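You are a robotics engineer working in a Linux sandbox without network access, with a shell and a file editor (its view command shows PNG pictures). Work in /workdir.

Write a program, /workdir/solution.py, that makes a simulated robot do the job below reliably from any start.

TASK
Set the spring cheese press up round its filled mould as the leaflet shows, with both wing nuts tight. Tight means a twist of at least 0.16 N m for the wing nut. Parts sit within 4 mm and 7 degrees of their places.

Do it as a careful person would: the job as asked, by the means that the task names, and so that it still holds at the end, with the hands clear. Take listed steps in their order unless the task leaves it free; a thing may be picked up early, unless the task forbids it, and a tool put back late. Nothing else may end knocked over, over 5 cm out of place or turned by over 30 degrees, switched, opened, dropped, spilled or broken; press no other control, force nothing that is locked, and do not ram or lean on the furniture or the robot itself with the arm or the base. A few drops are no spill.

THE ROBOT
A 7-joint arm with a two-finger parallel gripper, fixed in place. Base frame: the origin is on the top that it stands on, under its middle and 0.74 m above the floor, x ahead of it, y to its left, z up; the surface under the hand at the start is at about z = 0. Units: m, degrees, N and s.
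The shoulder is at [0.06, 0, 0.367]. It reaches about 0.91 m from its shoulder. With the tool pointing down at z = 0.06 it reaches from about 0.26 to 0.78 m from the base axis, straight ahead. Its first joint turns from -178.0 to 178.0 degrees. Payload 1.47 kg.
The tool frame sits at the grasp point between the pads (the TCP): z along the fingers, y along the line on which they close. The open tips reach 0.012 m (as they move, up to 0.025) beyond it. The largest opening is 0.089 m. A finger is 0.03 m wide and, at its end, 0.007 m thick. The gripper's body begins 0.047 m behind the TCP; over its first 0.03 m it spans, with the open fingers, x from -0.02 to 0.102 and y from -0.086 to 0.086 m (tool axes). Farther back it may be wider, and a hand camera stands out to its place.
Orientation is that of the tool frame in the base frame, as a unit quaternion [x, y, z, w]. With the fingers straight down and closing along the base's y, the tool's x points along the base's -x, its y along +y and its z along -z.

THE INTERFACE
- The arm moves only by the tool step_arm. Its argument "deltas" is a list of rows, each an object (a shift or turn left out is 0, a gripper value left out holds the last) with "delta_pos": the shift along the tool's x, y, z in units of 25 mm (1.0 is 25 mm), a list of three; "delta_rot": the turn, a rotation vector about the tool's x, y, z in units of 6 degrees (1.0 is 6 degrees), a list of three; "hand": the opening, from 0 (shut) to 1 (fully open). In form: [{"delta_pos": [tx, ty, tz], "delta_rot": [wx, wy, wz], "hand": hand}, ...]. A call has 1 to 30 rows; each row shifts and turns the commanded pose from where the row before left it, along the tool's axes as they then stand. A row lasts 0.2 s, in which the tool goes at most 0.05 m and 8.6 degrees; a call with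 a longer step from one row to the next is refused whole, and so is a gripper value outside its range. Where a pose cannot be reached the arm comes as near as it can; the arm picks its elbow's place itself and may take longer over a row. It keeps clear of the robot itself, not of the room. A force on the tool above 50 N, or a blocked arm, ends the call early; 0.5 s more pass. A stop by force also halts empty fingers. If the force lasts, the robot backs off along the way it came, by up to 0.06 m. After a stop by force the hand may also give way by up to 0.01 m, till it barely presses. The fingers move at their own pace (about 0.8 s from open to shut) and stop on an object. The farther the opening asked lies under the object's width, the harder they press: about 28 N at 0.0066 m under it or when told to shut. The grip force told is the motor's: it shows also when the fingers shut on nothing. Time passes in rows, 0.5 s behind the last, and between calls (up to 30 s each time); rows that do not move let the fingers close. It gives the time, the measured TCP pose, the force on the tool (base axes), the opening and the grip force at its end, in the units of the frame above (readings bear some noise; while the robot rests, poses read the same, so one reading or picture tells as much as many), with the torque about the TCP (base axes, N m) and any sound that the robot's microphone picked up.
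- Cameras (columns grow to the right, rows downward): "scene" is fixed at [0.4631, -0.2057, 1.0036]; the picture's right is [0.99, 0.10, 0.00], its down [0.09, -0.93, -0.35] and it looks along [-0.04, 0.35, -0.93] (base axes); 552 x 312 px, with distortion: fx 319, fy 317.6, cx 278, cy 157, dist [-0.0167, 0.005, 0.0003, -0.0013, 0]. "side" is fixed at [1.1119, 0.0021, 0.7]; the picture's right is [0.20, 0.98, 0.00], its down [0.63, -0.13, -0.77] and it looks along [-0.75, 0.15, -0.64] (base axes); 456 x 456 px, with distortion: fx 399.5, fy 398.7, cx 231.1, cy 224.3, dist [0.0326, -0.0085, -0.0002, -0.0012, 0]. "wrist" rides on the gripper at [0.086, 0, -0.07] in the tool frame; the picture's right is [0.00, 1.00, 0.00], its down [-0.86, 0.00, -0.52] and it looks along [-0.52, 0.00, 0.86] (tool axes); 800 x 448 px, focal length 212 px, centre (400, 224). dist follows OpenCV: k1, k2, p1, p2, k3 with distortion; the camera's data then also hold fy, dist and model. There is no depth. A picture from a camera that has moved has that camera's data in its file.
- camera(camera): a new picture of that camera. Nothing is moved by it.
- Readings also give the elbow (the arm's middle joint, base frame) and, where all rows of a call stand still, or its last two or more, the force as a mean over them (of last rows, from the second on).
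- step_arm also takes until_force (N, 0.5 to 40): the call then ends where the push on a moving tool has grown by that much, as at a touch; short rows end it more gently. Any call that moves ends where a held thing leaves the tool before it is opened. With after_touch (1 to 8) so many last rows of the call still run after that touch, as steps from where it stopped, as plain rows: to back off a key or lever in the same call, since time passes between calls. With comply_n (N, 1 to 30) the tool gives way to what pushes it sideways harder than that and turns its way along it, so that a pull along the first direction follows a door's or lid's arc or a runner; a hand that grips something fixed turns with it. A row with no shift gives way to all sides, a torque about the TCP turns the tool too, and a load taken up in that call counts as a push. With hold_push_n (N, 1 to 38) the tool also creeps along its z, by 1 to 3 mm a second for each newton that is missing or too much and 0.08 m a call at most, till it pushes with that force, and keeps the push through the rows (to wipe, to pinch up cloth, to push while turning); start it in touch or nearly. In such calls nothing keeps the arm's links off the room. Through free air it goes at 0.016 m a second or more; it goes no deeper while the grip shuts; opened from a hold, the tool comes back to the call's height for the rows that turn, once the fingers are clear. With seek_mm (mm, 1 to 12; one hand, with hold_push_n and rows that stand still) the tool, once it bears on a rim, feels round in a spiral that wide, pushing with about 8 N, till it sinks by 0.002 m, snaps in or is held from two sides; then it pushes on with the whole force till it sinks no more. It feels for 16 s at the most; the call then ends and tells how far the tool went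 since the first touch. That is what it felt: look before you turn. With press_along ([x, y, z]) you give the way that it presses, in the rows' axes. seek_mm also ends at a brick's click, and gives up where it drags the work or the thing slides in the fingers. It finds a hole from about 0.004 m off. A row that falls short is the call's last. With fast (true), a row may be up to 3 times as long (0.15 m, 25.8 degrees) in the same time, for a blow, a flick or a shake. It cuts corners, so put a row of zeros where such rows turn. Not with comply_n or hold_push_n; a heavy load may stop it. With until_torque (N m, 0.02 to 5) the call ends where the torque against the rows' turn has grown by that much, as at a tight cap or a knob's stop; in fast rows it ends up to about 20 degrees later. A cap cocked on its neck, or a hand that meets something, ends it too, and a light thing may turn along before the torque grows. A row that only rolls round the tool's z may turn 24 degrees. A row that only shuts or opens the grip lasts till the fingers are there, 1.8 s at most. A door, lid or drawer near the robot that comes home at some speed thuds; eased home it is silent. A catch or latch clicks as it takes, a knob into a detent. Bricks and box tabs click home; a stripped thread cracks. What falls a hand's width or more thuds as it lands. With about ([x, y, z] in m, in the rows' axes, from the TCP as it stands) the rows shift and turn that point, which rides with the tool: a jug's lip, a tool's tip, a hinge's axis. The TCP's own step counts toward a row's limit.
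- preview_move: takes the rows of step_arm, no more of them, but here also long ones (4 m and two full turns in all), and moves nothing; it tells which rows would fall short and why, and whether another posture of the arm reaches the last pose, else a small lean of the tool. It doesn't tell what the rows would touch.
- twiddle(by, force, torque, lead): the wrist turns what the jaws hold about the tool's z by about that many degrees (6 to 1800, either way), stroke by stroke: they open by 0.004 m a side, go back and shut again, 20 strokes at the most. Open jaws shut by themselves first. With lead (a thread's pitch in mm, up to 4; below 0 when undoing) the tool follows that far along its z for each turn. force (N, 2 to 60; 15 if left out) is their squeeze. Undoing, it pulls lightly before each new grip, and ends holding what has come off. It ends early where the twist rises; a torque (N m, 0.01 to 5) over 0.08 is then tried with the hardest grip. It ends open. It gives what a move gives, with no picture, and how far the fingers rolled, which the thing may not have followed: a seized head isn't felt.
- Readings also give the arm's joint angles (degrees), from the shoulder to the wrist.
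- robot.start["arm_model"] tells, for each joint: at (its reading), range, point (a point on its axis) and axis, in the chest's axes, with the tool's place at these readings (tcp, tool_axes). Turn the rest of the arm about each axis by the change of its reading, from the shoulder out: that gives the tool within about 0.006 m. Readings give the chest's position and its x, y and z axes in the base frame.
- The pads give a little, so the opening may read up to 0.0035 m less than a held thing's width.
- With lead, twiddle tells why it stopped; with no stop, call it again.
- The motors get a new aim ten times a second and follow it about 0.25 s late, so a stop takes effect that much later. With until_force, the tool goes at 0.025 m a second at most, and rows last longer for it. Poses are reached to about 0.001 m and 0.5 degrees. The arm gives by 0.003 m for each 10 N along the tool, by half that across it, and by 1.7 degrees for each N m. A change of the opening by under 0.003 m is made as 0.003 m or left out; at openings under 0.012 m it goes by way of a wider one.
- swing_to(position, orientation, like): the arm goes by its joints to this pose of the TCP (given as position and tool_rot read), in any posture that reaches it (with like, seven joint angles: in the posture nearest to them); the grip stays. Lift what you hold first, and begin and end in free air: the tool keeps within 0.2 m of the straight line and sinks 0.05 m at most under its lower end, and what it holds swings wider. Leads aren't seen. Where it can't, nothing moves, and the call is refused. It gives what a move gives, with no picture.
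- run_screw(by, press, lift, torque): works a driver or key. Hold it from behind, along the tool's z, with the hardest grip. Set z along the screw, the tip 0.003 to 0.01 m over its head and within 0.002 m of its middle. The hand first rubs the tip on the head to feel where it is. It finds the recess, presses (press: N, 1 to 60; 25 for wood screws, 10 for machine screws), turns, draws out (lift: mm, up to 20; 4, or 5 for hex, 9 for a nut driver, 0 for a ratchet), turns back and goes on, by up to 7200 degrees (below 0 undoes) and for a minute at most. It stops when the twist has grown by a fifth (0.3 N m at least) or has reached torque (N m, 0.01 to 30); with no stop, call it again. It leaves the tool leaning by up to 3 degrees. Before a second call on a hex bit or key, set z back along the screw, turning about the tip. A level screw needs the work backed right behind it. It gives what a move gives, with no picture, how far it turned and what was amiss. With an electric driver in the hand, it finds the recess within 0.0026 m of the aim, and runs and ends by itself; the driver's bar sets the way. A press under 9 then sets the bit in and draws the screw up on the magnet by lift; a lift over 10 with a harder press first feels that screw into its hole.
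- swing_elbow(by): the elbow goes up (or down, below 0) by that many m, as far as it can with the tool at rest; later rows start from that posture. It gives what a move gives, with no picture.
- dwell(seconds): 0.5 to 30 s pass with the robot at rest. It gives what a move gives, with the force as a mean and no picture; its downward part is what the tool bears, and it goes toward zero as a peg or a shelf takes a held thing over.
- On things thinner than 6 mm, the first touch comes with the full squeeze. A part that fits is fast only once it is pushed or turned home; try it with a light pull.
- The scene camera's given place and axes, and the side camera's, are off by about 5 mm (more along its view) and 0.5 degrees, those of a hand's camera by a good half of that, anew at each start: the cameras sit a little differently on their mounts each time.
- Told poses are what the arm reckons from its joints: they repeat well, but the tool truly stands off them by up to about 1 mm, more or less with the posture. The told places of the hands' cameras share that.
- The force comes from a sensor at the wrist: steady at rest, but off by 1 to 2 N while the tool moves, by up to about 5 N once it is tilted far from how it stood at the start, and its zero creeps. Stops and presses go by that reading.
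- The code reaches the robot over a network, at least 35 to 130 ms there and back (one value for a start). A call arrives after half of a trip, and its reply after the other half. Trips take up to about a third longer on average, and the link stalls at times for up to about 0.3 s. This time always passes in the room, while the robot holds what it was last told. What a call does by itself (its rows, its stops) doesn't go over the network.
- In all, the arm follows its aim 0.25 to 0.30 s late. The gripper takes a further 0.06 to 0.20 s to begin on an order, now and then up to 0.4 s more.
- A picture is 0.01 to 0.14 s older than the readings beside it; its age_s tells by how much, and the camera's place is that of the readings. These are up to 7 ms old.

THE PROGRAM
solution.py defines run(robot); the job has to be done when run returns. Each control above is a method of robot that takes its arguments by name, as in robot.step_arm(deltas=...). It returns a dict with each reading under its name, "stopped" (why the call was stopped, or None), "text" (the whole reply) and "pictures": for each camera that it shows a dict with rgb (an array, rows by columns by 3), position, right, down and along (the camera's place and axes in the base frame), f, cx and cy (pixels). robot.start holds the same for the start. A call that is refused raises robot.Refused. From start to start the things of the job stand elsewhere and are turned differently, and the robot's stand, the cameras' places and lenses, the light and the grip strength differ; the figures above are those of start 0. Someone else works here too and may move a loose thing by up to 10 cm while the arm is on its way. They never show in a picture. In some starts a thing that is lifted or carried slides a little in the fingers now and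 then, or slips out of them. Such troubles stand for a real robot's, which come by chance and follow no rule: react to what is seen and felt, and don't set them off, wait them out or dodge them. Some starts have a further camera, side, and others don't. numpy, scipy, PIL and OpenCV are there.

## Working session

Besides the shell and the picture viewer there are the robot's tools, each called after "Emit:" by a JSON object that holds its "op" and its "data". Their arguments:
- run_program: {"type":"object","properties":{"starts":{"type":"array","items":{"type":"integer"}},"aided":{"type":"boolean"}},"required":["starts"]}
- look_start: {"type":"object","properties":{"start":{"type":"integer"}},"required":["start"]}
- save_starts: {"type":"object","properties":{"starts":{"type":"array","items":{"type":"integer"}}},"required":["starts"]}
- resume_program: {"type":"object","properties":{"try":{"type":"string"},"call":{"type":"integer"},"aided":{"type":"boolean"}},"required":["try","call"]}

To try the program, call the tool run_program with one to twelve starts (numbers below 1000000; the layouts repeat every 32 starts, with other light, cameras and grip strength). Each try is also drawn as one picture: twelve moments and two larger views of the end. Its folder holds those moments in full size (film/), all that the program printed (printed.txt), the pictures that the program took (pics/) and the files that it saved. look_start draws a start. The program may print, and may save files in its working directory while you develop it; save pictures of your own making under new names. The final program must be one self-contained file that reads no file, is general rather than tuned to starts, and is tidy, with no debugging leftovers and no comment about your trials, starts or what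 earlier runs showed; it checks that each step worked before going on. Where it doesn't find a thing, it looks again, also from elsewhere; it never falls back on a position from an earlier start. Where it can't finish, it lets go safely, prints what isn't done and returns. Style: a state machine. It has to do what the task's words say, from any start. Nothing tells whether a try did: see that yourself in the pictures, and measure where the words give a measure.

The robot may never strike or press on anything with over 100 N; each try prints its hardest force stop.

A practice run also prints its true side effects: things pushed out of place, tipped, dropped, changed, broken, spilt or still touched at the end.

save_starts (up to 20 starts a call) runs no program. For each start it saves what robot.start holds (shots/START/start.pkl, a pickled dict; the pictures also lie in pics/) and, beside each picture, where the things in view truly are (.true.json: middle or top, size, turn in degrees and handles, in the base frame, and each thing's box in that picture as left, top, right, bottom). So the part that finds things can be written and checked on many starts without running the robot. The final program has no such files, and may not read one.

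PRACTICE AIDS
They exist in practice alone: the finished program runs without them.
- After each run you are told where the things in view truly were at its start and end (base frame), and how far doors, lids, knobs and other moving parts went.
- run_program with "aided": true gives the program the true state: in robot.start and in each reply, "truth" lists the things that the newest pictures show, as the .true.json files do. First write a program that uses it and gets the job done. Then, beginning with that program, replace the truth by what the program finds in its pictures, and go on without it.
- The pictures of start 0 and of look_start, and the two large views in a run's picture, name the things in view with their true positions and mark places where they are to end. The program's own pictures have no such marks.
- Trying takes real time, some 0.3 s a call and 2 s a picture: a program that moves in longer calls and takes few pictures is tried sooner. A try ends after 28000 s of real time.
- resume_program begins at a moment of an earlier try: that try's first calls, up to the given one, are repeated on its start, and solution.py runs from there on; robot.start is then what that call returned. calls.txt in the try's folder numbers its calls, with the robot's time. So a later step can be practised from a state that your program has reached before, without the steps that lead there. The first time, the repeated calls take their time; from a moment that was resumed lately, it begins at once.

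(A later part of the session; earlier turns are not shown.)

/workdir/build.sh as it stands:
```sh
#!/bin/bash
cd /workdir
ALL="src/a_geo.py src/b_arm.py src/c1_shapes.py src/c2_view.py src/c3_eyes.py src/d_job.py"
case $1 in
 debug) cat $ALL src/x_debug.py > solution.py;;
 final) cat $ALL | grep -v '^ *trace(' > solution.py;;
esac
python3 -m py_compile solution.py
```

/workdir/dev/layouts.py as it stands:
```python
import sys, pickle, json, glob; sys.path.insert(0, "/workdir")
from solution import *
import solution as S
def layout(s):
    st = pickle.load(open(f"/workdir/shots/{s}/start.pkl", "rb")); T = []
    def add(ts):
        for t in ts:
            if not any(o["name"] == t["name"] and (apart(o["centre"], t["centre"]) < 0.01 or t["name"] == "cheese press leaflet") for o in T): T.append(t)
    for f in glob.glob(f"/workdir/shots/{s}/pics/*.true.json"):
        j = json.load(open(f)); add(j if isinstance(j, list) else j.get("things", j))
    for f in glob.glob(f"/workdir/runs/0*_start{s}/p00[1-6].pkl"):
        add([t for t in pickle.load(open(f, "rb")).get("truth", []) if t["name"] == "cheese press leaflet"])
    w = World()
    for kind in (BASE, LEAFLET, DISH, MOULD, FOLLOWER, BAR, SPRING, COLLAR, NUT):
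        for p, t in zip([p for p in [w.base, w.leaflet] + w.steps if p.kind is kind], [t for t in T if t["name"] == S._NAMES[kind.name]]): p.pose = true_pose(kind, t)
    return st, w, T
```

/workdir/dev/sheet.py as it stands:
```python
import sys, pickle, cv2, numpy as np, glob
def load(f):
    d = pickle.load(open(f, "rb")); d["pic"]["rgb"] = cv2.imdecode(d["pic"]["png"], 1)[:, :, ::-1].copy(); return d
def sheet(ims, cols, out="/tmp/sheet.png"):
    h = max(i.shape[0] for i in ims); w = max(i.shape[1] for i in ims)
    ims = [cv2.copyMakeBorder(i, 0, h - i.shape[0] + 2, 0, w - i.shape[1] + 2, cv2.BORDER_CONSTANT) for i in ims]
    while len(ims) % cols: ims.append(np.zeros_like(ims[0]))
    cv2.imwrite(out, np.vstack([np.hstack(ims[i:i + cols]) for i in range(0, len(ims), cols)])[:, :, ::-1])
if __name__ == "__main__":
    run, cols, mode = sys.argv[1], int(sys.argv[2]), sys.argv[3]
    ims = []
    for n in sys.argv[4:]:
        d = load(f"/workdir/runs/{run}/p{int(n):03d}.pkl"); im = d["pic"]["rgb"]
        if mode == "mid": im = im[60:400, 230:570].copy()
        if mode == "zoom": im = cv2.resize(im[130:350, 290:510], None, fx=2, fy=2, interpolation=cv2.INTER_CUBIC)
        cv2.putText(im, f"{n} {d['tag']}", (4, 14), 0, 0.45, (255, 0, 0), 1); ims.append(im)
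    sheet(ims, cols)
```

Emit:
{"op": "run_program", "data": {"starts": [2050,2051,2052,2053,2054,2055,2056,2057,2058,2059]}}

```text
start 2050: the program ran to its end; ended at 816 s after 448 calls; force stops 0; side effects: none; picture: runs/051_start2050/film.png
truly, at the start (base frame, m): press base middle [0.44, 0.163, 0.096], turned 4.0 degrees; drip dish middle [0.206, 0.15, 0.01], turned -7.0 degrees; filled cheese mould middle [0.203, 0.276, 0.036], turned 8.0 degrees; cheese follower middle [0.639, 0.302, 0.022], turned -52.0 degrees; cross bar middle [0.474, -0.073, 0.009], turned 116.0 degrees; press spring middle [0.303, 0.057, 0.014], turned 99.0 degrees; thrust collar middle [0.67, 0.059, 0.005], turned 95.0 degrees; press spring middle [0.409, 0.35, 0.014], turned -90.0 degrees; thrust collar middle [0.573, 0.007, 0.005], turned 178.0 degrees; wing nut middle [0.757, 0.053, 0.008], turned -107.0 degrees; wing nut middle [0.48, 0.321, 0.008], turned -96.0 degrees
truly, at the end (base frame, m): press base middle [0.439, 0.163, 0.096], turned 4.0 degrees; drip dish middle [0.44, 0.163, 0.042], turned -91.0 degrees; filled cheese mould middle [0.44, 0.163, 0.071], turned -77.0 degrees; cheese follower middle [0.44, 0.163, 0.103], turned -32.0 degrees; cross bar middle [0.44, 0.164, 0.134], turned -176.0 degrees; press spring middle [0.352, 0.157, 0.157], turned 160.0 degrees; thrust collar middle [0.352, 0.156, 0.175], turned -170.0 degrees; press spring middle [0.527, 0.169, 0.157], turned 93.0 degrees; thrust collar middle [0.527, 0.169, 0.176], turned -89.0 degrees; wing nut middle [0.352, 0.156, 0.191], turned -75.0 degrees; wing nut middle [0.527, 0.17, 0.191], turned -77.0 degrees; cheese press leaflet middle [0.549, 0.475, 0.133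], turned 0.0 degrees
The press is set up, and both wing nuts are tight.

start 2051: the program ran to its end; ended at 978 s after 511 calls; force stops 0; side effects: none; picture: runs/051_start2051/film.png
truly, at the start (base frame, m): press base middle [0.4, 0.364, 0.096], turned 1.0 degrees; drip dish middle [0.206, 0.091, 0.01], turned -5.0 degrees; filled cheese mould middle [0.191, 0.383, 0.036], turned 10.0 degrees; cheese follower middle [0.717, 0.33, 0.022], turned 158.0 degrees; cross bar middle [0.454, 0.082, 0.009], turned -117.0 degrees; press spring middle [0.549, 0.211, 0.014], turned -164.0 degrees; thrust collar middle [0.592, 0.311, 0.005], turned -157.0 degrees; press spring middle [0.635, 0.229, 0.014], turned -3.0 degrees; thrust collar middle [0.336, 0.252, 0.005], turned -93.0 degrees; wing nut middle [0.524, 0.25, 0.008], turned -178.0 degrees; wing nut middle [0.642, 0.037, 0.008], turned -167.0 degrees; cheese press leaflet middle [0.442, 0.566, 0.133], turned 0.0 degrees
truly, at the end (base frame, m): press base middle [0.4, 0.363, 0.096], turned 1.0 degrees; drip dish middle [0.4, 0.362, 0.042], turned -37.0 degrees; filled cheese mould middle [0.399, 0.363, 0.071], turned -20.0 degrees; cheese follower middle [0.399, 0.364, 0.103], turned 98.0 degrees; cross bar middle [0.4, 0.364, 0.134], turned -180.0 degrees; press spring middle [0.312, 0.363, 0.157], turned -178.0 degrees; thrust collar middle [0.312, 0.363, 0.176], turned -97.0 degrees; press spring middle [0.488, 0.365, 0.157], turned 68.0 degrees; thrust collar middle [0.488, 0.365, 0.175], turned 87.0 degrees; wing nut middle [0.524, 0.102, 0.011], turned -61.0 degrees; wing nut middle [0.488, 0.364, 0.198], turned 151.0 degrees
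stand_up: the held thing left the tool; the commanded pose is now the measured one
pick: the jaws missed the wing nut
pick: the jaws missed the wing nut
pick: the jaws missed the wing nut
stand_up: the held thing left the tool; the commanded pose is now the measured one
stand_up: the held thing left the tool; the commanded pose is now the measured one
plan: the wing nut cannot be taken the right way
stand_up: the wing nut is not where it was
Not done: wing nut not fitted, wing nut not tight, wing nut not tight

start 2052: the program ran to its end; ended at 757 s after 431 calls; force stops 0; side effects: none; picture: runs/051_start2052/film.png
truly, at the start (base frame, m): press base middle [0.419, 0.202, 0.096], turned 7.0 degrees; drip dish middle [0.2, 0.026, 0.01], turned 17.0 degrees; filled cheese mould middle [0.152, 0.274, 0.036], turned 138.0 degrees; cheese follower middle [0.693, 0.107, 0.022], turned 94.0 degrees; cross bar middle [0.393, 0.063, 0.009], turned -6.0 degrees; press spring middle [0.621, 0.286, 0.014], turned 140.0 degrees; thrust collar middle [0.394, 0.322, 0.005], turned -46.0 degrees; press spring middle [0.648, -0.049, 0.014], turned 125.0 degrees; thrust collar middle [0.609, 0.184, 0.005], turned 89.0 degrees; wing nut middle [0.405, 0.003, 0.008], turned -25.0 degrees; wing nut middle [0.589, 0.107, 0.008], turned -132.0 degrees
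truly, at the end (base frame, m): press base middle [0.417, 0.203, 0.096], turned 6.0 degrees; drip dish middle [0.416, 0.202, 0.042], turned 124.0 degrees; filled cheese mould middle [0.418, 0.203, 0.071], turned 99.0 degrees; cheese follower middle [0.418, 0.204, 0.103], turned 146.0 degrees; cross bar middle [0.417, 0.203, 0.134], turned 7.0 degrees; press spring middle [0.33, 0.193, 0.157], turned -149.0 degrees; thrust collar middle [0.505, 0.212, 0.175], turned 65.0 degrees; press spring middle [0.505, 0.212, 0.157], turned -144.0 degrees; thrust collar middle [0.33, 0.192, 0.175], turned -175.0 degrees; wing nut middle [0.33, 0.193, 0.191], turned -74.0 degrees; wing nut middle [0.505, 0.212, 0.191], turned 105.0 degrees; cheese press leaflet middle [0.414, 0.458, 0.133], turned -1.0 degrees
The press is set up, and both wing nuts are tight.

start 2053: the program ran to its end; ended at 863 s after 453 calls; force stops 0; side effects: none; picture: runs/051_start2053/film.png
truly, at the start (base frame, m): press base middle [0.469, -0.055, 0.096], turned -40.0 degrees; drip dish middle [0.318, -0.177, 0.01], turned -81.0 degrees; filled cheese mould middle [0.24, 0.18, 0.036], turned -127.0 degrees; cheese follower middle [0.624, -0.202, 0.022], turned -147.0 degrees; cross bar middle [0.432, -0.356, 0.009], turned -47.0 degrees; press spring middle [0.567, -0.345, 0.014], turned -70.0 degrees; thrust collar middle [0.597, -0.391, 0.005], turned -12.0 degrees; press spring middle [0.63, -0.321, 0.014], turned 46.0 degrees; thrust collar middle [0.701, -0.331, 0.005], turned -68.0 degrees; wing nut middle [0.778, -0.219, 0.008], turned -39.0 degrees; wing nut middle [0.535, -0.244, 0.008], turned -9.0 degrees
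truly, at the end (base frame, m): press base middle [0.468, -0.055, 0.096], turned -39.0 degrees; drip dish middle [0.468, -0.055, 0.042], turned -151.0 degrees; filled cheese mould middle [0.469, -0.055, 0.071], turned 178.0 degrees; cheese follower middle [0.47, -0.055, 0.103], turned -128.0 degrees; cross bar middle [0.469, -0.055, 0.134], turned -39.0 degrees; press spring middle [0.401, 0.001, 0.157], turned 40.0 degrees; thrust collar middle [0.401, 0.001, 0.175], turned 73.0 degrees; press spring middle [0.536, -0.112, 0.157], turned 116.0 degrees; thrust collar middle [0.537, -0.112, 0.175], turned 13.0 degrees; wing nut middle [0.536, -0.111, 0.191], turned 59.0 degrees; wing nut middle [0.4, 0.0, 0.191], turned -119.0 degrees; cheese press leaflet middle [0.675, 0.108, 0.133], turned -40.0 degrees
stand_up: the wing nut is not where it was
The press is set up, and both wing nuts are tight.

start 2054: the program ran to its end; ended at 474 s after 181 calls; force stops 0; side effects: none; picture: runs/051_start2054/film.png
truly, at the start (base frame, m): press base middle [0.481, -0.226, 0.096], turned -45.0 degrees; drip dish middle [0.264, -0.081, 0.01], turned -66.0 degrees; filled cheese mould middle [0.388, 0.004, 0.036], turned 76.0 degrees; cheese follower middle [0.826, -0.324, 0.022], turned -71.0 degrees; cross bar middle [0.282, -0.348, 0.009], turned -146.0 degrees; press spring middle [0.725, -0.281, 0.014], turned -100.0 degrees; thrust collar middle [0.526, -0.389, 0.005], turned 36.0 degrees; press spring middle [0.631, -0.466, 0.014], turned 62.0 degrees; thrust collar middle [0.645, -0.409, 0.005], turned 83.0 degrees; wing nut middle [0.431, -0.369, 0.008], turned -153.0 degrees; wing nut middle [0.407, -0.322, 0.008], turned -151.0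 degrees
truly, at the end (base frame, m): press base middle [0.481, -0.226, 0.096], turned -45.0 degrees; drip dish middle [0.482, -0.225, 0.042], turned -4.0 degrees; filled cheese mould middle [0.482, -0.226, 0.071], turned 1.0 degrees; cheese follower middle [0.878, -0.318, 0.022], turned -73.0 degrees; cross bar middle [0.282, -0.348, 0.009], turned -146.0 degrees; press spring middle [0.725, -0.281, 0.014], turned -100.0 degrees; thrust collar middle [0.526, -0.389, 0.005], turned 36.0 degrees; press spring middle [0.631, -0.466, 0.014], turned 62.0 degrees; thrust collar middle [0.645, -0.409, 0.005], turned 83.0 degrees; wing nut middle [0.431, -0.369, 0.008], turned -153.0 degrees; wing nut middle [0.407, -0.322, 0.008], turned -151.0 degrees
pick: the jaws missed the follower
plan: there is no room to take the follower
plan: there is no room to take the follower
plan: there is no room to take the follower
plan: there is no room to take the follower
plan: there is no room to take the follower
plan: there is no room to take the follower
plan: there is no room to take the follower
Not done: follower not fitted, cross bar not fitted, spring not fitted, spring not fitted, collar not fitted, collar not fitted, wing nut not fitted, wing nut not fitted, wing nut not tight, wing nut not tight

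start 2055: the program ran to its end; ended at 869 s after 468 calls; force stops 0; side effects: none; picture: runs/051_start2055/film.png
truly, at the start (base frame, m): press base middle [0.441, 0.171, 0.096], turned 16.0 degrees; drip dish middle [0.255, -0.033, 0.01], turned 20.0 degrees; filled cheese mould middle [0.22, 0.211, 0.036], turned -100.0 degrees; cheese follower middle [0.687, 0.0, 0.022], turned -2.0 degrees; cross bar middle [0.419, -0.107, 0.009], turned 104.0 degrees; press spring middle [0.657, 0.334, 0.014], turned 76.0 degrees; thrust collar middle [0.638, 0.189, 0.005], turned -41.0 degrees; press spring middle [0.57, -0.055, 0.014], turned 35.0 degrees; thrust collar middle [0.61, 0.119, 0.005], turned -6.0 degrees; wing nut middle [0.696, 0.204, 0.008], turned -135.0 degrees; wing nut middle [0.696, 0.126, 0.008], turned 128.0 degrees
truly, at the end (base frame, m): press base middle [0.439, 0.169, 0.096], turned 15.0 degrees; drip dish middle [0.439, 0.17, 0.042], turned 81.0 degrees; filled cheese mould middle [0.44, 0.17, 0.071], turned -115.0 degrees; cheese follower middle [0.44, 0.17, 0.103], turned 58.0 degrees; cross bar middle [0.439, 0.169, 0.134], turned -165.0 degrees; press spring middle [0.355, 0.146, 0.157], turned -141.0 degrees; thrust collar middle [0.354, 0.146, 0.175], turned 64.0 degrees; press spring middle [0.525, 0.192, 0.157], turned 139.0 degrees; thrust collar middle [0.524, 0.192, 0.176], turned 99.0 degrees; wing nut middle [0.354, 0.147, 0.191], turned -67.0 degrees; wing nut middle [0.524, 0.192, 0.191], turned -67.0 degrees; cheese press leaflet middle [0.415, 0.401, 0.133], turned 0.0 degrees
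pick: the drip dish is not where it was
The press is set up, and both wing nuts are tight.

start 2056: the program ran to its end; ended at 808 s after 442 calls; force stops 0; side effects: none; picture: runs/051_start2056/film.png
truly, at the start (base frame, m): press base middle [0.397, 0.249, 0.096], turned -8.0 degrees; drip dish middle [0.191, 0.115, 0.01], turned 13.0 degrees; filled cheese mould middle [0.192, 0.309, 0.036], turned 136.0 degrees; cheese follower middle [0.718, 0.278, 0.022], turned 123.0 degrees; cross bar middle [0.444, 0.035, 0.009], turned -132.0 degrees; press spring middle [0.357, 0.364, 0.014], turned 178.0 degrees; thrust collar middle [0.305, 0.089, 0.005], turned -47.0 degrees; press spring middle [0.578, 0.116, 0.014], turned -2.0 degrees; thrust collar middle [0.588, 0.27, 0.005], turned 124.0 degrees; wing nut middle [0.617, 0.217, 0.008], turned -154.0 degrees; wing nut middle [0.665, 0.117, 0.008], turned -155.0 degrees
truly, at the end (base frame, m): press base middle [0.397, 0.248, 0.096], turned -8.0 degrees; drip dish middle [0.397, 0.25, 0.042], turned -42.0 degrees; filled cheese mould middle [0.398, 0.249, 0.071], turned 97.0 degrees; cheese follower middle [0.397, 0.249, 0.103], turned 54.0 degrees; cross bar middle [0.397, 0.249, 0.134], turned 172.0 degrees; press spring middle [0.484, 0.237, 0.157], turned -165.0 degrees; thrust collar middle [0.31, 0.26, 0.175], turned 18.0 degrees; press spring middle [0.31, 0.261, 0.157], turned 80.0 degrees; thrust collar middle [0.484, 0.236, 0.175], turned -123.0 degrees; wing nut middle [0.484, 0.236, 0.191], turned 90.0 degrees; wing nut middle [0.31, 0.26, 0.191], turned 90.0 degrees; cheese press leaflet middle [0.394, 0.514, 0.133], turned 3.0 degrees
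The press is set up, and both wing nuts are tight.

start 2057: the program ran to its end; ended at 811 s after 464 calls; force stops 0; side effects: none; picture: runs/051_start2057/film.png
truly, at the start (base frame, m): press base middle [0.338, -0.095, 0.096], turned -39.0 degrees; drip dish middle [0.094, -0.185, 0.01], turned -47.0 degrees; filled cheese mould middle [0.209, 0.064, 0.036], turned -156.0 degrees; cheese follower middle [0.648, -0.26, 0.022], turned 130.0 degrees; cross bar middle [0.125, -0.306, 0.009], turned -134.0 degrees; press spring middle [0.484, -0.247, 0.014], turned -160.0 degrees; thrust collar middle [0.218, -0.352, 0.005], turned -166.0 degrees; press spring middle [0.503, -0.177, 0.014], turned -17.0 degrees; thrust collar middle [0.401, -0.251, 0.005], turned 79.0 degrees; wing nut middle [0.421, -0.379, 0.008], turned 30.0 degrees; wing nut middle [0.438, -0.29, 0.008], turned -33.0 degrees
truly, at the end (base frame, m): press base middle [0.337, -0.094, 0.096], turned -40.0 degrees; drip dish middle [0.337, -0.094, 0.042], turned -20.0 degrees; filled cheese mould middle [0.336, -0.095, 0.071], turned -136.0 degrees; cheese follower middle [0.337, -0.094, 0.103], turned 164.0 degrees; cross bar middle [0.337, -0.095, 0.134], turned -40.0 degrees; press spring middle [0.269, -0.039, 0.157], turned -36.0 degrees; thrust collar middle [0.269, -0.038, 0.175], turned -56.0 degrees; press spring middle [0.404, -0.15, 0.157], turned 30.0 degrees; thrust collar middle [0.404, -0.151, 0.175], turned 172.0 degrees; wing nut middle [0.269, -0.038, 0.191], turned 61.0 degrees; wing nut middle [0.404, -0.151, 0.191], turned -121.0 degrees; cheese press leaflet middle [0.514, 0.075, 0.133], turned -45.0 degrees
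pick: the spring is not where it was
The press is set up, and both wing nuts are tight.

start 2058: the program ran to its end; ended at 353 s after 127 calls; force stops 0; side effects: none; picture: runs/051_start2058/film.png
truly, at the start (base frame, m): press base middle [0.387, 0.227, 0.096], turned -2.0 degrees; drip dish middle [0.2, 0.046, 0.01], turned 8.0 degrees; filled cheese mould middle [0.181, 0.286, 0.036], turned 104.0 degrees; cheese follower middle [0.624, 0.209, 0.022], turned 173.0 degrees; cross bar middle [0.48, 0.016, 0.009], turned 165.0 degrees; press spring middle [0.672, 0.018, 0.014], turned -60.0 degrees; thrust collar middle [0.712, 0.217, 0.005], turned 37.0 degrees; press spring middle [0.445, 0.347, 0.014], turned -13.0 degrees; thrust collar middle [0.653, 0.074, 0.005], turned -38.0 degrees; wing nut middle [0.569, 0.322, 0.008], turned 96.0 degrees; wing nut middle [0.586, -0.068, 0.008], turned 90.0 degrees; cheese press leaflet middle [0.337, 0.5, 0.133], turned 5.0 degrees
truly, at the end (base frame, m): press base middle [0.387, 0.227, 0.096], turned -2.0 degrees; drip dish middle [0.137, 0.11, 0.01], turned 8.0 degrees; filled cheese mould middle [0.181, 0.286, 0.036], turned 104.0 degrees; cheese follower middle [0.624, 0.209, 0.022], turned 173.0 degrees; cross bar middle [0.48, 0.016, 0.009], turned 165.0 degrees; press spring middle [0.672, 0.018, 0.014], turned -60.0 degrees; thrust collar middle [0.712, 0.217, 0.005], turned 37.0 degrees; press spring middle [0.445, 0.347, 0.014], turned -13.0 degrees; thrust collar middle [0.653, 0.074, 0.005], turned -38.0 degrees; wing nut middle [0.569, 0.322, 0.008], turned 96.0 degrees; wing nut middle [0.586, -0.068, 0.008], turned 90.0 degrees; cheese press leaflet middle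 [0.337, 0.5, 0.133], turned 5.0 degrees; tin whey basin middle [-0.14, 0.523, 0.031], turned -90.0 degrees
pick: the drip dish is not where it was
choose: the drip dish is not in sight
choose: the drip dish is not in sight
choose: the drip dish is not in sight
choose: the drip dish is not in sight
pick: the drip dish is not where it was
survey: there is no clear way for the arm
survey: there is no clear way for the arm
Not done: drip dish not fitted, mould not fitted, follower not fitted, cross bar not fitted, spring not fitted, spring not fitted, collar not fitted, collar not fitted, wing nut not fitted, wing nut not fitted, wing nut not tight, wing nut not tight

start 2059: the program ran to its end; ended at 845 s after 465 calls; force stops 0; side effects: none; picture: runs/051_start2059/film.png
truly, at the start (base frame, m): press base middle [0.469, -0.176, 0.096], turned -42.0 degrees; drip dish middle [0.214, -0.113, 0.01], turned -78.0 degrees; filled cheese mould middle [0.375, 0.075, 0.036], turned -41.0 degrees; cheese follower middle [0.676, -0.34, 0.022], turned -156.0 degrees; cross bar middle [0.416, -0.471, 0.009], turned 143.0 degrees; press spring middle [0.339, -0.243, 0.014], turned -88.0 degrees; thrust collar middle [0.627, -0.429, 0.005], turned -12.0 degrees; press spring middle [0.451, -0.015, 0.014], turned 41.0 degrees; thrust collar middle [0.64, -0.174, 0.005], turned 113.0 degrees; wing nut middle [0.389, -0.288, 0.008], turned -24.0 degrees; wing nut middle [0.74, -0.243, 0.008], turned 49.0 degrees
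truly, at the end (base frame, m): press base middle [0.468, -0.176, 0.096], turned -43.0 degrees; drip dish middle [0.468, -0.175, 0.042], turned -93.0 degrees; filled cheese mould middle [0.467, -0.176, 0.071], turned -129.0 degrees; cheese follower middle [0.467, -0.176, 0.103], turned 131.0 degrees; cross bar middle [0.468, -0.176, 0.134], turned 138.0 degrees; press spring middle [0.533, -0.235, 0.157], turned 5.0 degrees; thrust collar middle [0.402, -0.116, 0.176], turned 67.0 degrees; press spring middle [0.403, -0.116, 0.157], turned 26.0 degrees; thrust collar middle [0.532, -0.235, 0.175], turned 160.0 degrees; wing nut middle [0.403, -0.116, 0.191], turned 55.0 degrees; wing nut middle [0.532, -0.235, 0.191], turned -125.0 degrees; cheese press leaflet middle [0.642, 0.063, 0.133], turned -46.0 degrees
pick: the wing nut is not where it was
The press is set up, and both wing nuts are tight.
```

```bash
cd /workdir; ./build.sh debug
```

```text
(no output)
```

Emit:
{"op": "run_program", "data": {"starts": [2051,2054,2058], "aided": true}}

```text
start 2051: the program ran to its end; ended at 890 s after 492 calls; force stops 0; side effects: none; picture: runs/052_start2051/film.png
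truly, at the start (base frame, m): press base middle [0.4, 0.364, 0.096], turned 1.0 degrees; drip dish middle [0.206, 0.091, 0.01], turned -5.0 degrees; filled cheese mould middle [0.191, 0.383, 0.036], turned 10.0 degrees; cheese follower middle [0.717, 0.33, 0.022], turned 158.0 degrees; cross bar middle [0.454, 0.082, 0.009], turned -117.0 degrees; press spring middle [0.549, 0.211, 0.014], turned -164.0 degrees; thrust collar middle [0.592, 0.311, 0.005], turned -157.0 degrees; press spring middle [0.635, 0.229, 0.014], turned -3.0 degrees; thrust collar middle [0.336, 0.252, 0.005], turned -93.0 degrees; wing nut middle [0.524, 0.25, 0.008], turned -178.0 degrees; wing nut middle [0.642, 0.037, 0.008], turned -167.0 degrees; cheese press leaflet middle [0.442, 0.566, 0.133], turned 0.0 degrees
truly, at the end (base frame, m): press base middle [0.4, 0.363, 0.096], turned 1.0 degrees; drip dish middle [0.401, 0.363, 0.042], turned -37.0 degrees; filled cheese mould middle [0.401, 0.364, 0.071], turned 61.0 degrees; cheese follower middle [0.4, 0.364, 0.103], turned 173.0 degrees; cross bar middle [0.401, 0.363, 0.134], turned -180.0 degrees; press spring middle [0.312, 0.361, 0.157], turned -179.0 degrees; thrust collar middle [0.488, 0.364, 0.175], turned -98.0 degrees; press spring middle [0.488, 0.364, 0.157], turned 66.0 degrees; thrust collar middle [0.312, 0.362, 0.176], turned 89.0 degrees; wing nut middle [0.312, 0.362, 0.191], turned 98.0 degrees; wing nut middle [0.488, 0.364, 0.191], turned 100.0 degrees; cheese press leaflet middle [0.442, 0.566, 0.133], turned 0.0 degrees
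carry: the follower has slipped
stand_up: the wing nut is not where it was
The press is set up, and both wing nuts are tight.

start 2054: the program ran to its end; ended at 824 s after 456 calls; force stops 0; side effects: none; picture: runs/052_start2054/film.png
truly, at the start (base frame, m): press base middle [0.481, -0.226, 0.096], turned -45.0 degrees; drip dish middle [0.264, -0.081, 0.01], turned -66.0 degrees; filled cheese mould middle [0.388, 0.004, 0.036], turned 76.0 degrees; cheese follower middle [0.826, -0.324, 0.022], turned -71.0 degrees; cross bar middle [0.282, -0.348, 0.009], turned -146.0 degrees; press spring middle [0.725, -0.281, 0.014], turned -100.0 degrees; thrust collar middle [0.526, -0.389, 0.005], turned 36.0 degrees; press spring middle [0.631, -0.466, 0.014], turned 62.0 degrees; thrust collar middle [0.645, -0.409, 0.005], turned 83.0 degrees; wing nut middle [0.431, -0.369, 0.008], turned -153.0 degrees; wing nut middle [0.407, -0.322, 0.008], turned -151.0 degrees
truly, at the end (base frame, m): press base middle [0.481, -0.226, 0.096], turned -45.0 degrees; drip dish middle [0.481, -0.226, 0.042], turned -4.0 degrees; filled cheese mould middle [0.481, -0.226, 0.071], turned 2.0 degrees; cheese follower middle [0.48, -0.226, 0.103], turned 4.0 degrees; cross bar middle [0.481, -0.226, 0.134], turned -45.0 degrees; press spring middle [0.543, -0.289, 0.157], turned -24.0 degrees; thrust collar middle [0.418, -0.163, 0.175], turned 158.0 degrees; press spring middle [0.418, -0.164, 0.157], turned 158.0 degrees; thrust collar middle [0.544, -0.289, 0.175], turned 157.0 degrees; wing nut middle [0.418, -0.164, 0.191], turned 53.0 degrees; wing nut middle [0.543, -0.288, 0.191], turned -128.0 degrees; cheese press leaflet middle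 [0.686, -0.037, 0.133], turned -42.0 degrees
The press is set up, and both wing nuts are tight.

start 2058: the program ran to its end; ended at 791 s after 451 calls; force stops 0; side effects: none; picture: runs/052_start2058/film.png
truly, at the start (base frame, m): press base middle [0.387, 0.227, 0.096], turned -2.0 degrees; drip dish middle [0.2, 0.046, 0.01], turned 8.0 degrees; filled cheese mould middle [0.181, 0.286, 0.036], turned 104.0 degrees; cheese follower middle [0.624, 0.209, 0.022], turned 173.0 degrees; cross bar middle [0.48, 0.016, 0.009], turned 165.0 degrees; press spring middle [0.672, 0.018, 0.014], turned -60.0 degrees; thrust collar middle [0.712, 0.217, 0.005], turned 37.0 degrees; press spring middle [0.445, 0.347, 0.014], turned -13.0 degrees; thrust collar middle [0.653, 0.074, 0.005], turned -38.0 degrees; wing nut middle [0.569, 0.322, 0.008], turned 96.0 degrees; wing nut middle [0.586, -0.068, 0.008], turned 90.0 degrees; cheese press leaflet middle [0.337, 0.5, 0.133], turned 5.0 degrees
truly, at the end (base frame, m): press base middle [0.387, 0.225, 0.096], turned -2.0 degrees; drip dish middle [0.387, 0.225, 0.042], turned 79.0 degrees; filled cheese mould middle [0.387, 0.226, 0.071], turned 11.0 degrees; cheese follower middle [0.388, 0.227, 0.103], turned -129.0 degrees; cross bar middle [0.388, 0.226, 0.134], turned 178.0 degrees; press spring middle [0.476, 0.223, 0.157], turned 21.0 degrees; thrust collar middle [0.3, 0.228, 0.175], turned 110.0 degrees; press spring middle [0.299, 0.228, 0.157], turned 71.0 degrees; thrust collar middle [0.476, 0.222, 0.175], turned 50.0 degrees; wing nut middle [0.299, 0.228, 0.191], turned -92.0 degrees; wing nut middle [0.475, 0.222, 0.191], turned 97.0 degrees; cheese press leaflet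 middle [0.337, 0.5, 0.133], turned 5.0 degrees
pick: the drip dish is not where it was
The press is set up, and both wing nuts are tight.
```

```bash
cd /workdir; for s in 2058 2054; do echo $s; awk '{printf "%s:%s:%s ", $1,$2,substr($4,1,3)}' runs/051_start$s/calls.txt | cut -c1-1500; echo; ls runs/051_start$s/pics | grep wrist.png | cut -c1-3 | tr '\n' ' '; echo; done; ls runs/051_start2051/pics | grep wrist.png | cut -c1-3 | tr '\n' ' '
```

```text
2058
1:0.8:ste 2:1.5:ste 3:1.6:cam 4:3.2:swi 5:3.2:cam 6:5.7:swi 7:5.7:cam 8:7.0:swi 9:8.3:swi 10:8.4:cam 11:22.8:ste 12:22.9:cam 13:27.9:swi 14:28.0:cam 15:30.0:swi 16:30.0:cam 17:31.6:swi 18:31.6:cam 19:33.2:swi 20:33.2:cam 21:35.2:swi 22:35.3:cam 23:66.8:ste 24:68.3:swi 25:69.9:swi 26:70.0:cam 27:73.5:ste 28:73.6:cam 29:75.3:dwe 30:78.7:ste 31:80.3:ste 32:80.3:cam 33:82.0:swi 34:82.1:cam 35:84.7:swi 36:84.7:cam 37:86.9:swi 38:87.0:cam 39:88.4:swi 40:88.4:cam 41:89.9:swi 42:90.0:cam 43:121.5:ste 44:121.5:cam 45:123.4:swi 46:123.4:cam 47:126.0:swi 48:126.0:cam 49:128.2:swi 50:128.3:cam 51:129.7:swi 52:129.7:cam 53:131.2:swi 54:131.2:cam 55:162.3:dwe 56:163.8:ste 57:164.6:ste 58:164.7:cam 59:166.0:swi 60:166.0:cam 61:168.0:swi 62:168.1:cam 63:170.2:swi 64:170.3:cam 65:171.7:swi 66:171.7:cam 67:174.5:swi 68:174.5:cam 69:205.6:dwe 70:206.3:ste 71:207.1:ste 72:207.2:cam 73:208.5:swi 74:208.5:cam 75:210.0:swi 76:210.1:cam 77:212.2:swi 78:212.3:cam 79:213.7:swi 80:213.7:cam 81:217.1:swi 82:217.1:cam 83:248.2:dwe 84:248.9:ste 85:249.7:ste 86:249.8:cam 87:251.6:swi 88:251.7:cam 89:253.1:swi 90:253.2:cam 91:254.6:swi 92:254.6:cam 93:256.2:swi 94:256.2:cam 95:258.8:swi 96:258.8:cam 97:289.9:dwe 98:290.7:ste 99:291.4:ste 100:291.5:cam 101:292.8:swi 102:292.8:cam 103:294.8:swi 104:294.9:cam 105:297.1:swi 106:297.1:cam 107:299.3:swi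 108:299.3:cam 109:301.5:swi 110:301.5:cam 111:333.9:ste 112:335.3:ste 113:337.6:swi 114:339.6:swi 115:341.6:ste 116:341.7:cam 117:343.4:dwe 118:344.1:ste 119:345.

000 003 005 008 011 014 017 019 021 024 026 031 034 039 041 044 046 048 051 054 056 058 061 063 065 070 072 074 076 079 081 086 088 090 092 094 097 102 104 106 108 110 112 117 119 121 123 125 127 134 138 142 
2054
1:0.8:ste 2:1.9:ste 3:2.0:cam 4:3.6:swi 5:3.6:cam 6:5.5:swi 7:5.6:cam 8:7.7:swi 9:9.0:swi 10:9.1:cam 11:22.5:ste 12:22.6:cam 13:28.5:swi 14:28.6:cam 15:30.6:swi 16:30.7:cam 17:32.4:swi 18:32.4:cam 19:34.1:swi 20:34.1:cam 21:36.2:swi 22:36.3:cam 23:67.8:ste 24:69.4:swi 25:71.0:swi 26:72.6:swi 27:74.2:swi 28:74.2:cam 29:77.8:ste 30:77.9:cam 31:80.5:ste 32:81.8:ste 33:82.8:ste 34:85.2:ste 35:86.9:swi 36:88.6:swi 37:90.3:swi 38:92.4:swi 39:93.6:swi 40:93.7:cam 41:101.3:ste 42:101.4:cam 43:102.8:ste 44:103.6:ste 45:106.5:ste 46:107.7:ste 47:108.9:ste 48:111.0:ste 49:111.1:cam 50:115.1:ste 51:117.4:swi 52:117.5:cam 53:120.5:ste 54:120.5:cam 55:123.9:ste 56:125.2:ste 57:126.2:ste 58:128.1:ste 59:129.8:swi 60:129.9:cam 61:137.7:ste 62:137.8:cam 63:139.4:ste 64:140.3:ste 65:142.9:ste 66:144.0:ste 67:146.0:ste 68:146.1:cam 69:148.8:ste 70:150.2:swi 71:151.5:swi 72:151.6:cam 73:155.2:ste 74:155.2:cam 75:157.9:ste 76:159.2:ste 77:160.4:ste 78:161.5:dwe 79:165.2:ste 80:166.6:ste 81:166.7:cam 82:168.5:swi 83:169.9:swi 84:172.6:swi 85:173.8:swi 86:173.8:cam 87:175.4:swi 88:175.5:cam 89:177.7:swi 90:177.8:cam 91:179.3:swi 92:179.4:cam 93:182.9:swi 94:183.0:cam 95:214.1:dwe 96:214.9:ste 97:215.8:ste 98:215.8:cam 99:217.7:swi 100:217.8:cam 101:219.4:swi 102:219.4:cam 103:220.9:swi 104:221.0:cam 105:222.6:swi 106:222.7:cam 107:225.4:swi 108:225.5:cam 109:256.6:dwe 110:257.4:ste 111:258.2:ste 112:258.3:cam 113:259.9:swi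 114:259.9:cam 115:262.0:swi 116:262.1:cam 117:263.7:swi 118:263.8:cam 119:26

000 003 005 008 011 014 017 019 021 024 026 034 036 049 052 060 064 066 073 076 083 087 090 098 103 106 108 110 112 117 119 121 123 125 128 133 135 137 139 141 143 148 150 152 154 156 158 163 165 167 169 171 173 178 180 182 184 186 188 193 195 197 199 201 203 
000 003 005 008 011 014 017 019 021 024 026 031 034 044 047 055 060 063 071 074 081 085 088 097 099 108 112 114 122 124 135 141 143 150 152 168 172 175 181 183 192 198 200 208 210 218 224 226 233 235 244 248 250 266 271 273 279 282 292 297 300 312 316 318 330 335 337 339 341 343 350 352 360 365 367 369 371 373 380 382 390 394 396 399 401 403 411 413 421 425 427 429 431 433 440 442 453 457 460 462 464 466 470 473 484 487 489 491 493 495 504 506 519 524 527 529 531 533 535 539 542 556 
```

View /workdir/runs/051_start2058/film.png

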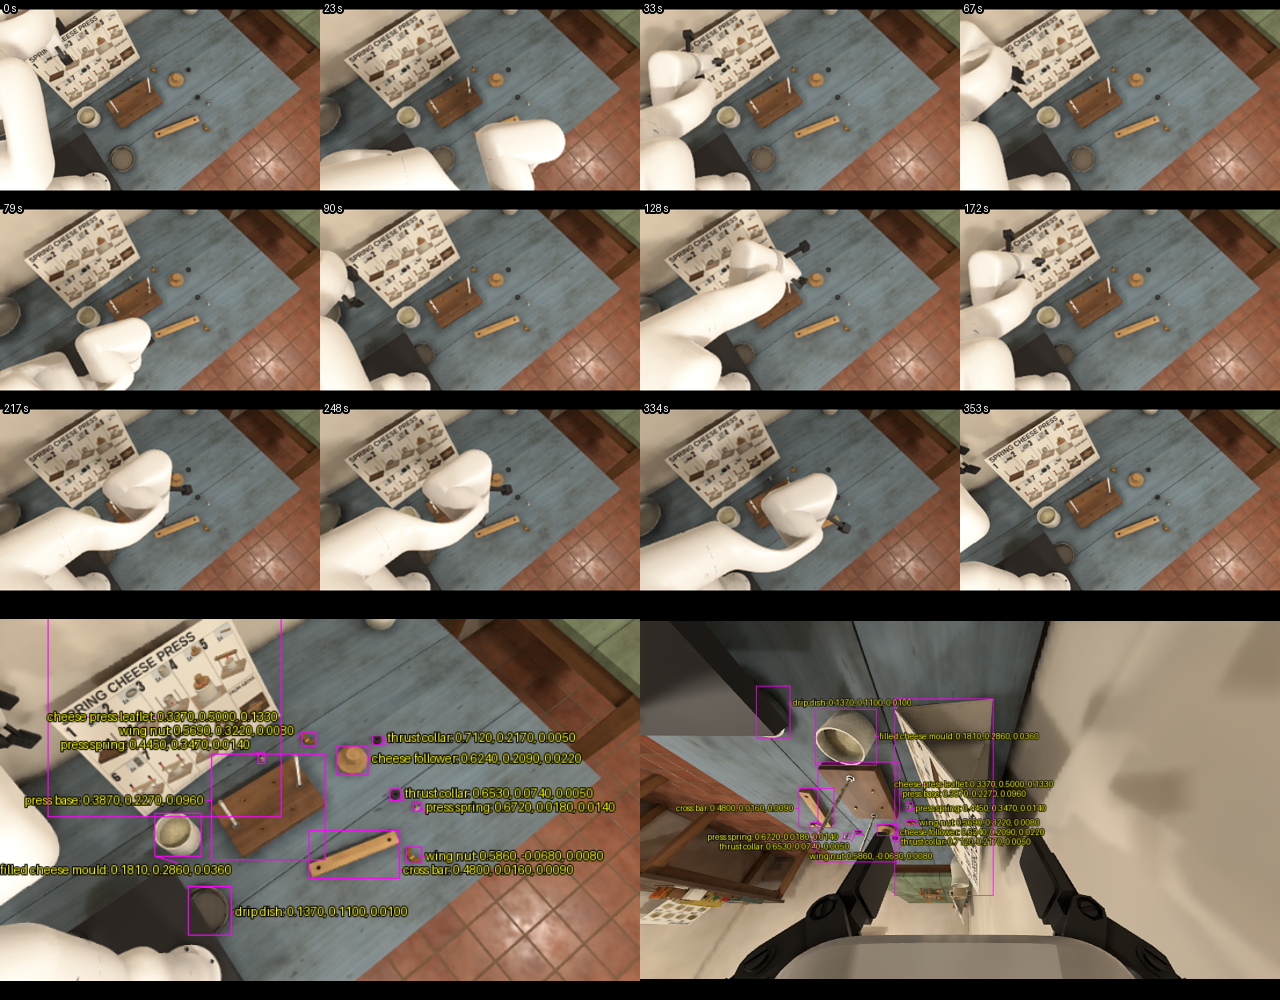

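```bash
cd /workdir; python3 - <<'EOF'
import cv2, glob, json, numpy as np
ims=[]
for n in (34,39,41,44,46,48):
    im=cv2.imread(f'runs/051_start2058/pics/{n:03d}_wrist.png')
    cv2.putText(im,str(n),(4,16),0,0.6,(0,0,255),2); ims.append(cv2.resize(im,None,fx=0.65,fy=0.65,interpolation=cv2.INTER_AREA))
cv2.imwrite('/tmp/sheet.png',np.vstack([np.hstack(ims[i:i+3]) for i in range(0,6,3)]))
EOF
cat dev/h.py | head -60
```

```text
import sys, glob, pickle, time, json, os; sys.path.insert(0, "/workdir/dev")
src = "".join(open(f"/workdir/src/{n}.py").read() for n in ("a_geo", "b_arm", "c1_shapes", "c2_view", "c3_eyes"))
exec(compile(src, "src", "exec"))
x = open("/workdir/src/x_debug.py").read(); exec(x[x.index("_NAMES = "):x.index("_job_init")])
from sheet import load, sheet
np.set_printoptions(precision=2, suppress=True, linewidth=200)
def trace(*a): pass
KINDS = {k.name: k for k in SHAPES}
def pic(run, n, mount):
    d = load(f"/workdir/runs/{run}/p{n:03d}.pkl"); v = View(d["pic"], Pose(*d["belief"]["tool"]), d["width"], mount); v.rgb = d["pic"]["rgb"]; v.d = d; v.n = n
    return v
def mount_of(run):
    f = f"/workdir/dev/mount_{run}.npy"
    if not os.path.exists(f):
        m = Calibration(); V = [pic(run, n, m) for n in range(1, 7)]; learn_table_colour(V, m); learn_mount(V, m); np.save(f, np.r_[m.mount.p, rotvec(m.mount.R), m.warmth, m.light])
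    a = np.load(f); return Calibration(Pose(a[:3], rot(a[3:6])), a[6], a[7])
def world_of(v):
    w = World(); P = [w.base, w.leaflet] + w.steps; b = v.d["belief"]
    for p, (pose, fitted) in zip(P, b["parts"]): p.pose, p.fitted = pose and Pose(*pose), fitted
    return w, (P[b["part"]] if b["part"] is not None else None), b["hold"] and Pose(*b["hold"])
def overlay(v, items, things=(), zoom=3, half=75, at=None):
    c = v.project(at if at is not None else items[0][1](UP * items[0][0].height / 2)); x0, y0 = int(np.clip(c[0] - half, 0, 800 - 2 * half)), int(np.clip(c[1] - half, 0, 448 - 2 * half))
    im = cv2.resize(v.rgb[y0:y0 + 2 * half, x0:x0 + 2 * half], None, fx=zoom, fy=zoom, interpolation=cv2.INTER_CUBIC)
    for kind, pose, *col in items:
        for u in v.project(pose(v.edges(kind, pose, [t for t in things if t[1] is not SHAPES[kind] or np.linalg.norm(t[0].p - pose.p) > 0.02])[:, 0])):
            cv2.circle(im, tuple(np.round(((u - [x0, y0] + 0.5) * zoom - 0.5) * 16).astype(int)), 14, col[0] if col else (255, 0, 0), -1, cv2.LINE_AA, 4)
    return im
RUNS = ["016_start1", "016_start6", "016_start10"] + [f"018_start{s}" for s in (2, 3, 5, 7, 8, 9, 12, 21)]
def truths(V):
    seen = []
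    for v in V:
        for t in v.d["truth"]: seen[:] = [o for o in seen if not (o["name"] == t["name"] and apart(o["centre"], t["centre"]) < 0.01)] + [t]
    return [(k, true_pose(k, t)) for k in SHAPES for t in seen if t["name"] == _NAMES[k.name]]
def err(kind, a, b):
    mid = UP * kind.height / 2
    return np.r_[(a(mid) - b(mid)) * 1e3, 0 if kind.is_round else wrap(a.yaw - b.yaw, 180), np.degrees(np.arccos(np.clip(a.R[:, 2] @ b.R[:, 2], -1, 1)))]
```

View /tmp/sheet.png

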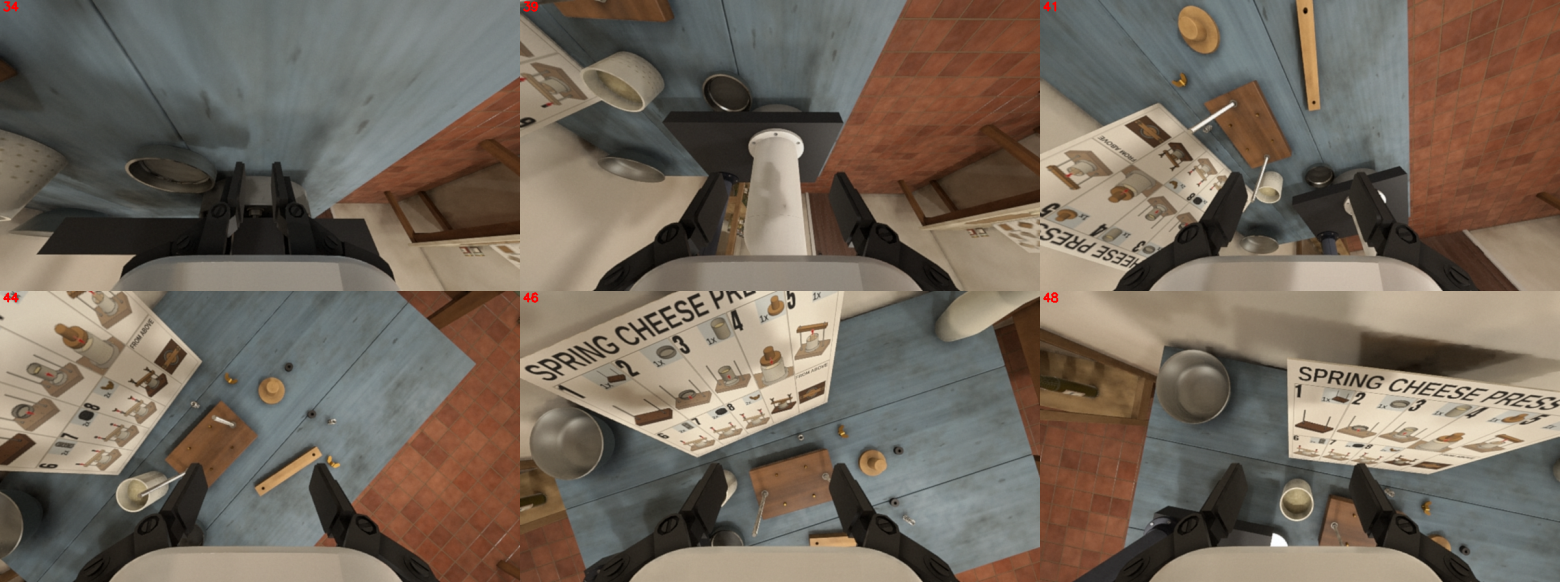

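```bash
cd /workdir; ls dev | tr '\n' ' '; echo; grep -l "Planner" dev/*.py | tr '\n' ' '; echo; ls shots | tr '\n' ' '; cat dev/par2.sh; ls -t $(grep -l "Planner" dev/b*.py dev/t*.py 2>/dev/null) | head -3
```

```text
b1.py b10.py b11.py b12.py b13.py b14.py b15.py b16.py b17.py b18.py b19.py b2.py b20.py b21.py b22.py b23.py b24.py b25.py b3.py b4.py b5.py b6.py b7.py b8.py b9.py cal_030_start140.pkl cal_030_start141.pkl cal_030_start142.pkl cal_030_start143.pkl cal_030_start144.pkl cal_030_start145.pkl cal_030_start146.pkl cal_030_start148.pkl cal_030_start149.pkl cal_030_start150.pkl cal_030_start169.pkl cal_030_start211.pkl cal_032_start141.pkl cal_032_start144.pkl cal_032_start147.pkl cal_032_start150.pkl cal_032_start151.pkl cal_032_start152.pkl cal_032_start153.pkl cal_032_start154.pkl cal_032_start155.pkl cal_032_start156.pkl cal_032_start157.pkl cal_032_start158.pkl cal_038_start288.pkl cal_038_start289.pkl cal_038_start290.pkl cal_038_start291.pkl cal_038_start292.pkl cal_038_start293.pkl cal_038_start294.pkl cal_038_start295.pkl cal_038_start296.pkl cal_038_start297.pkl cal_038_start298.pkl cal_038_start299.pkl cal_039_start300.pkl cal_039_start301.pkl cal_039_start302.pkl cal_039_start303.pkl cal_039_start304.pkl cal_039_start305.pkl cal_039_start306.pkl cal_039_start307.pkl cal_039_start309.pkl cal_039_start310.pkl cal_039_start315.pkl cal_039_start317.pkl coil2.py common.py core.py crop.py ed.py final_v1.py final_v2.py h.py heights.py kin.py layouts.py mc.py mount_016_start1.npy mount_016_start10.npy mount_016_start6.npy mount_018_start12.npy mount_018_start2.npy mount_018_start21.npy mount_018_start3.npy mount_018_start5.npy mount_018_start7.npy mount_018_start8.npy mount_018_start9.npy mounts.pkl moved.py par.sh par2.sh rep.py s0.png s1.png sheet.py show.py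 slips.py summ.py survclear.py survclear2.py t1.py t10.py t11.py t12.py t13.py t14.py t2.py t3.py t4.py t5.py t6.py t7.py t8.py t9.py track.py truth.py v.png v2.png v3.png vis.py x_fitted.py x_test1.py x_test2.py 
dev/final_v1.py dev/final_v2.py dev/mc.py dev/survclear.py 
0 1 10 11 12 13 137 14 15 16 160 161 162 163 164 165 166 167 168 169 17 170 171 172 173 174 175 176 177 178 179 18 180 181 182 183 184 185 186 187 188 189 19 190 191 192 193 194 195 196 197 198 199 2 20 200 201 202 203 204 205 206 207 208 209 21 210 211 212 213 214 215 216 217 218 22 23 24 25 26 27 28 29 3 30 31 4 5 6 7 8 9 cd /workdir/dev; export OMP_NUM_THREADS=1 OPENBLAS_NUM_THREADS=1; s=$1; shift
python3 $s 0 "$@" > /tmp/o0 2>&1 & python3 $s 1 "$@" > /tmp/o1 2>&1; wait; cat /tmp/o0 /tmp/o1
runs
__pycache__
solution.py
```

```bash
cd /workdir; cat dev/mc.py; echo ------; cat dev/moved.py
```

```text
exec(open("/workdir/dev/layouts.py").read())
import collections, time
rng = np.random.default_rng(1); res = collections.Counter(); t0 = time.time()
for s in range(32):
    st, w, T = layout(s); kin = Kinematics(st); pl = Planner(kin, w)
    for i, part in enumerate(w.steps):
        if part.pose is None: continue
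        home = part.pose
        for k in range(6 if i < 4 else 2):
            for _ in range(50):
                part.pose = Pose(home.p + level(rng.uniform(0, 360)) * rng.uniform(0.05, 0.09), spin(rng.uniform(-15, 15)) @ home.R)
                pts = part.pose(part.hull()); pts = np.c_[pts, np.zeros(len(pts))]
                if w.room(pts, [part], fixed=(STAND_PLATE, ARM_FOOT)) > 0.01: break
            ok = pl.best(pl.grasps(part), part) is not None
            res[part.kind.name, ok] += 1
            if not ok: print(s, part.kind.name, part.pose.p.round(3), "r", round(apart(part.pose.p, kin.shoulder), 3), "room", round(w.room(pts, [part], fixed=[(9,9,0,0,0,0,0)]), 3), "plate", round(gaps([STAND_PLATE], pts[:, :3]).min(), 3), "options", len(pl.rank(pl.grasps(part), part)))
        part.pose = w.seat(part); part.fitted = True
print(sorted(res.items()), time.time() - t0)
------
import sys, glob, pickle, numpy as np
for run in sys.argv[1:]:
    seen = {}
    for f in sorted(glob.glob(run + "/p*.pkl")):
        d = pickle.load(open(f, "rb"))
        for t in d["truth"]:
            c = np.array(t["centre"])
            if c[2] > 0.1 or (c[2] > 0.04 and t["name"] != "press base"): continue
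            L = seen.setdefault(t["name"], [])
            if L and min(np.linalg.norm(c[:2] - o[:2]) for o in L) > 0.008 and d["tag"] != "survey" and not d["tag"].startswith("hand"): print(run, f[-8:], d["tag"], t["name"], c, t["yaw"], t["tilt"], "nearest", round(min(np.linalg.norm(c[:2] - o[:2]) for o in L), 3))
            L.append(c)
```

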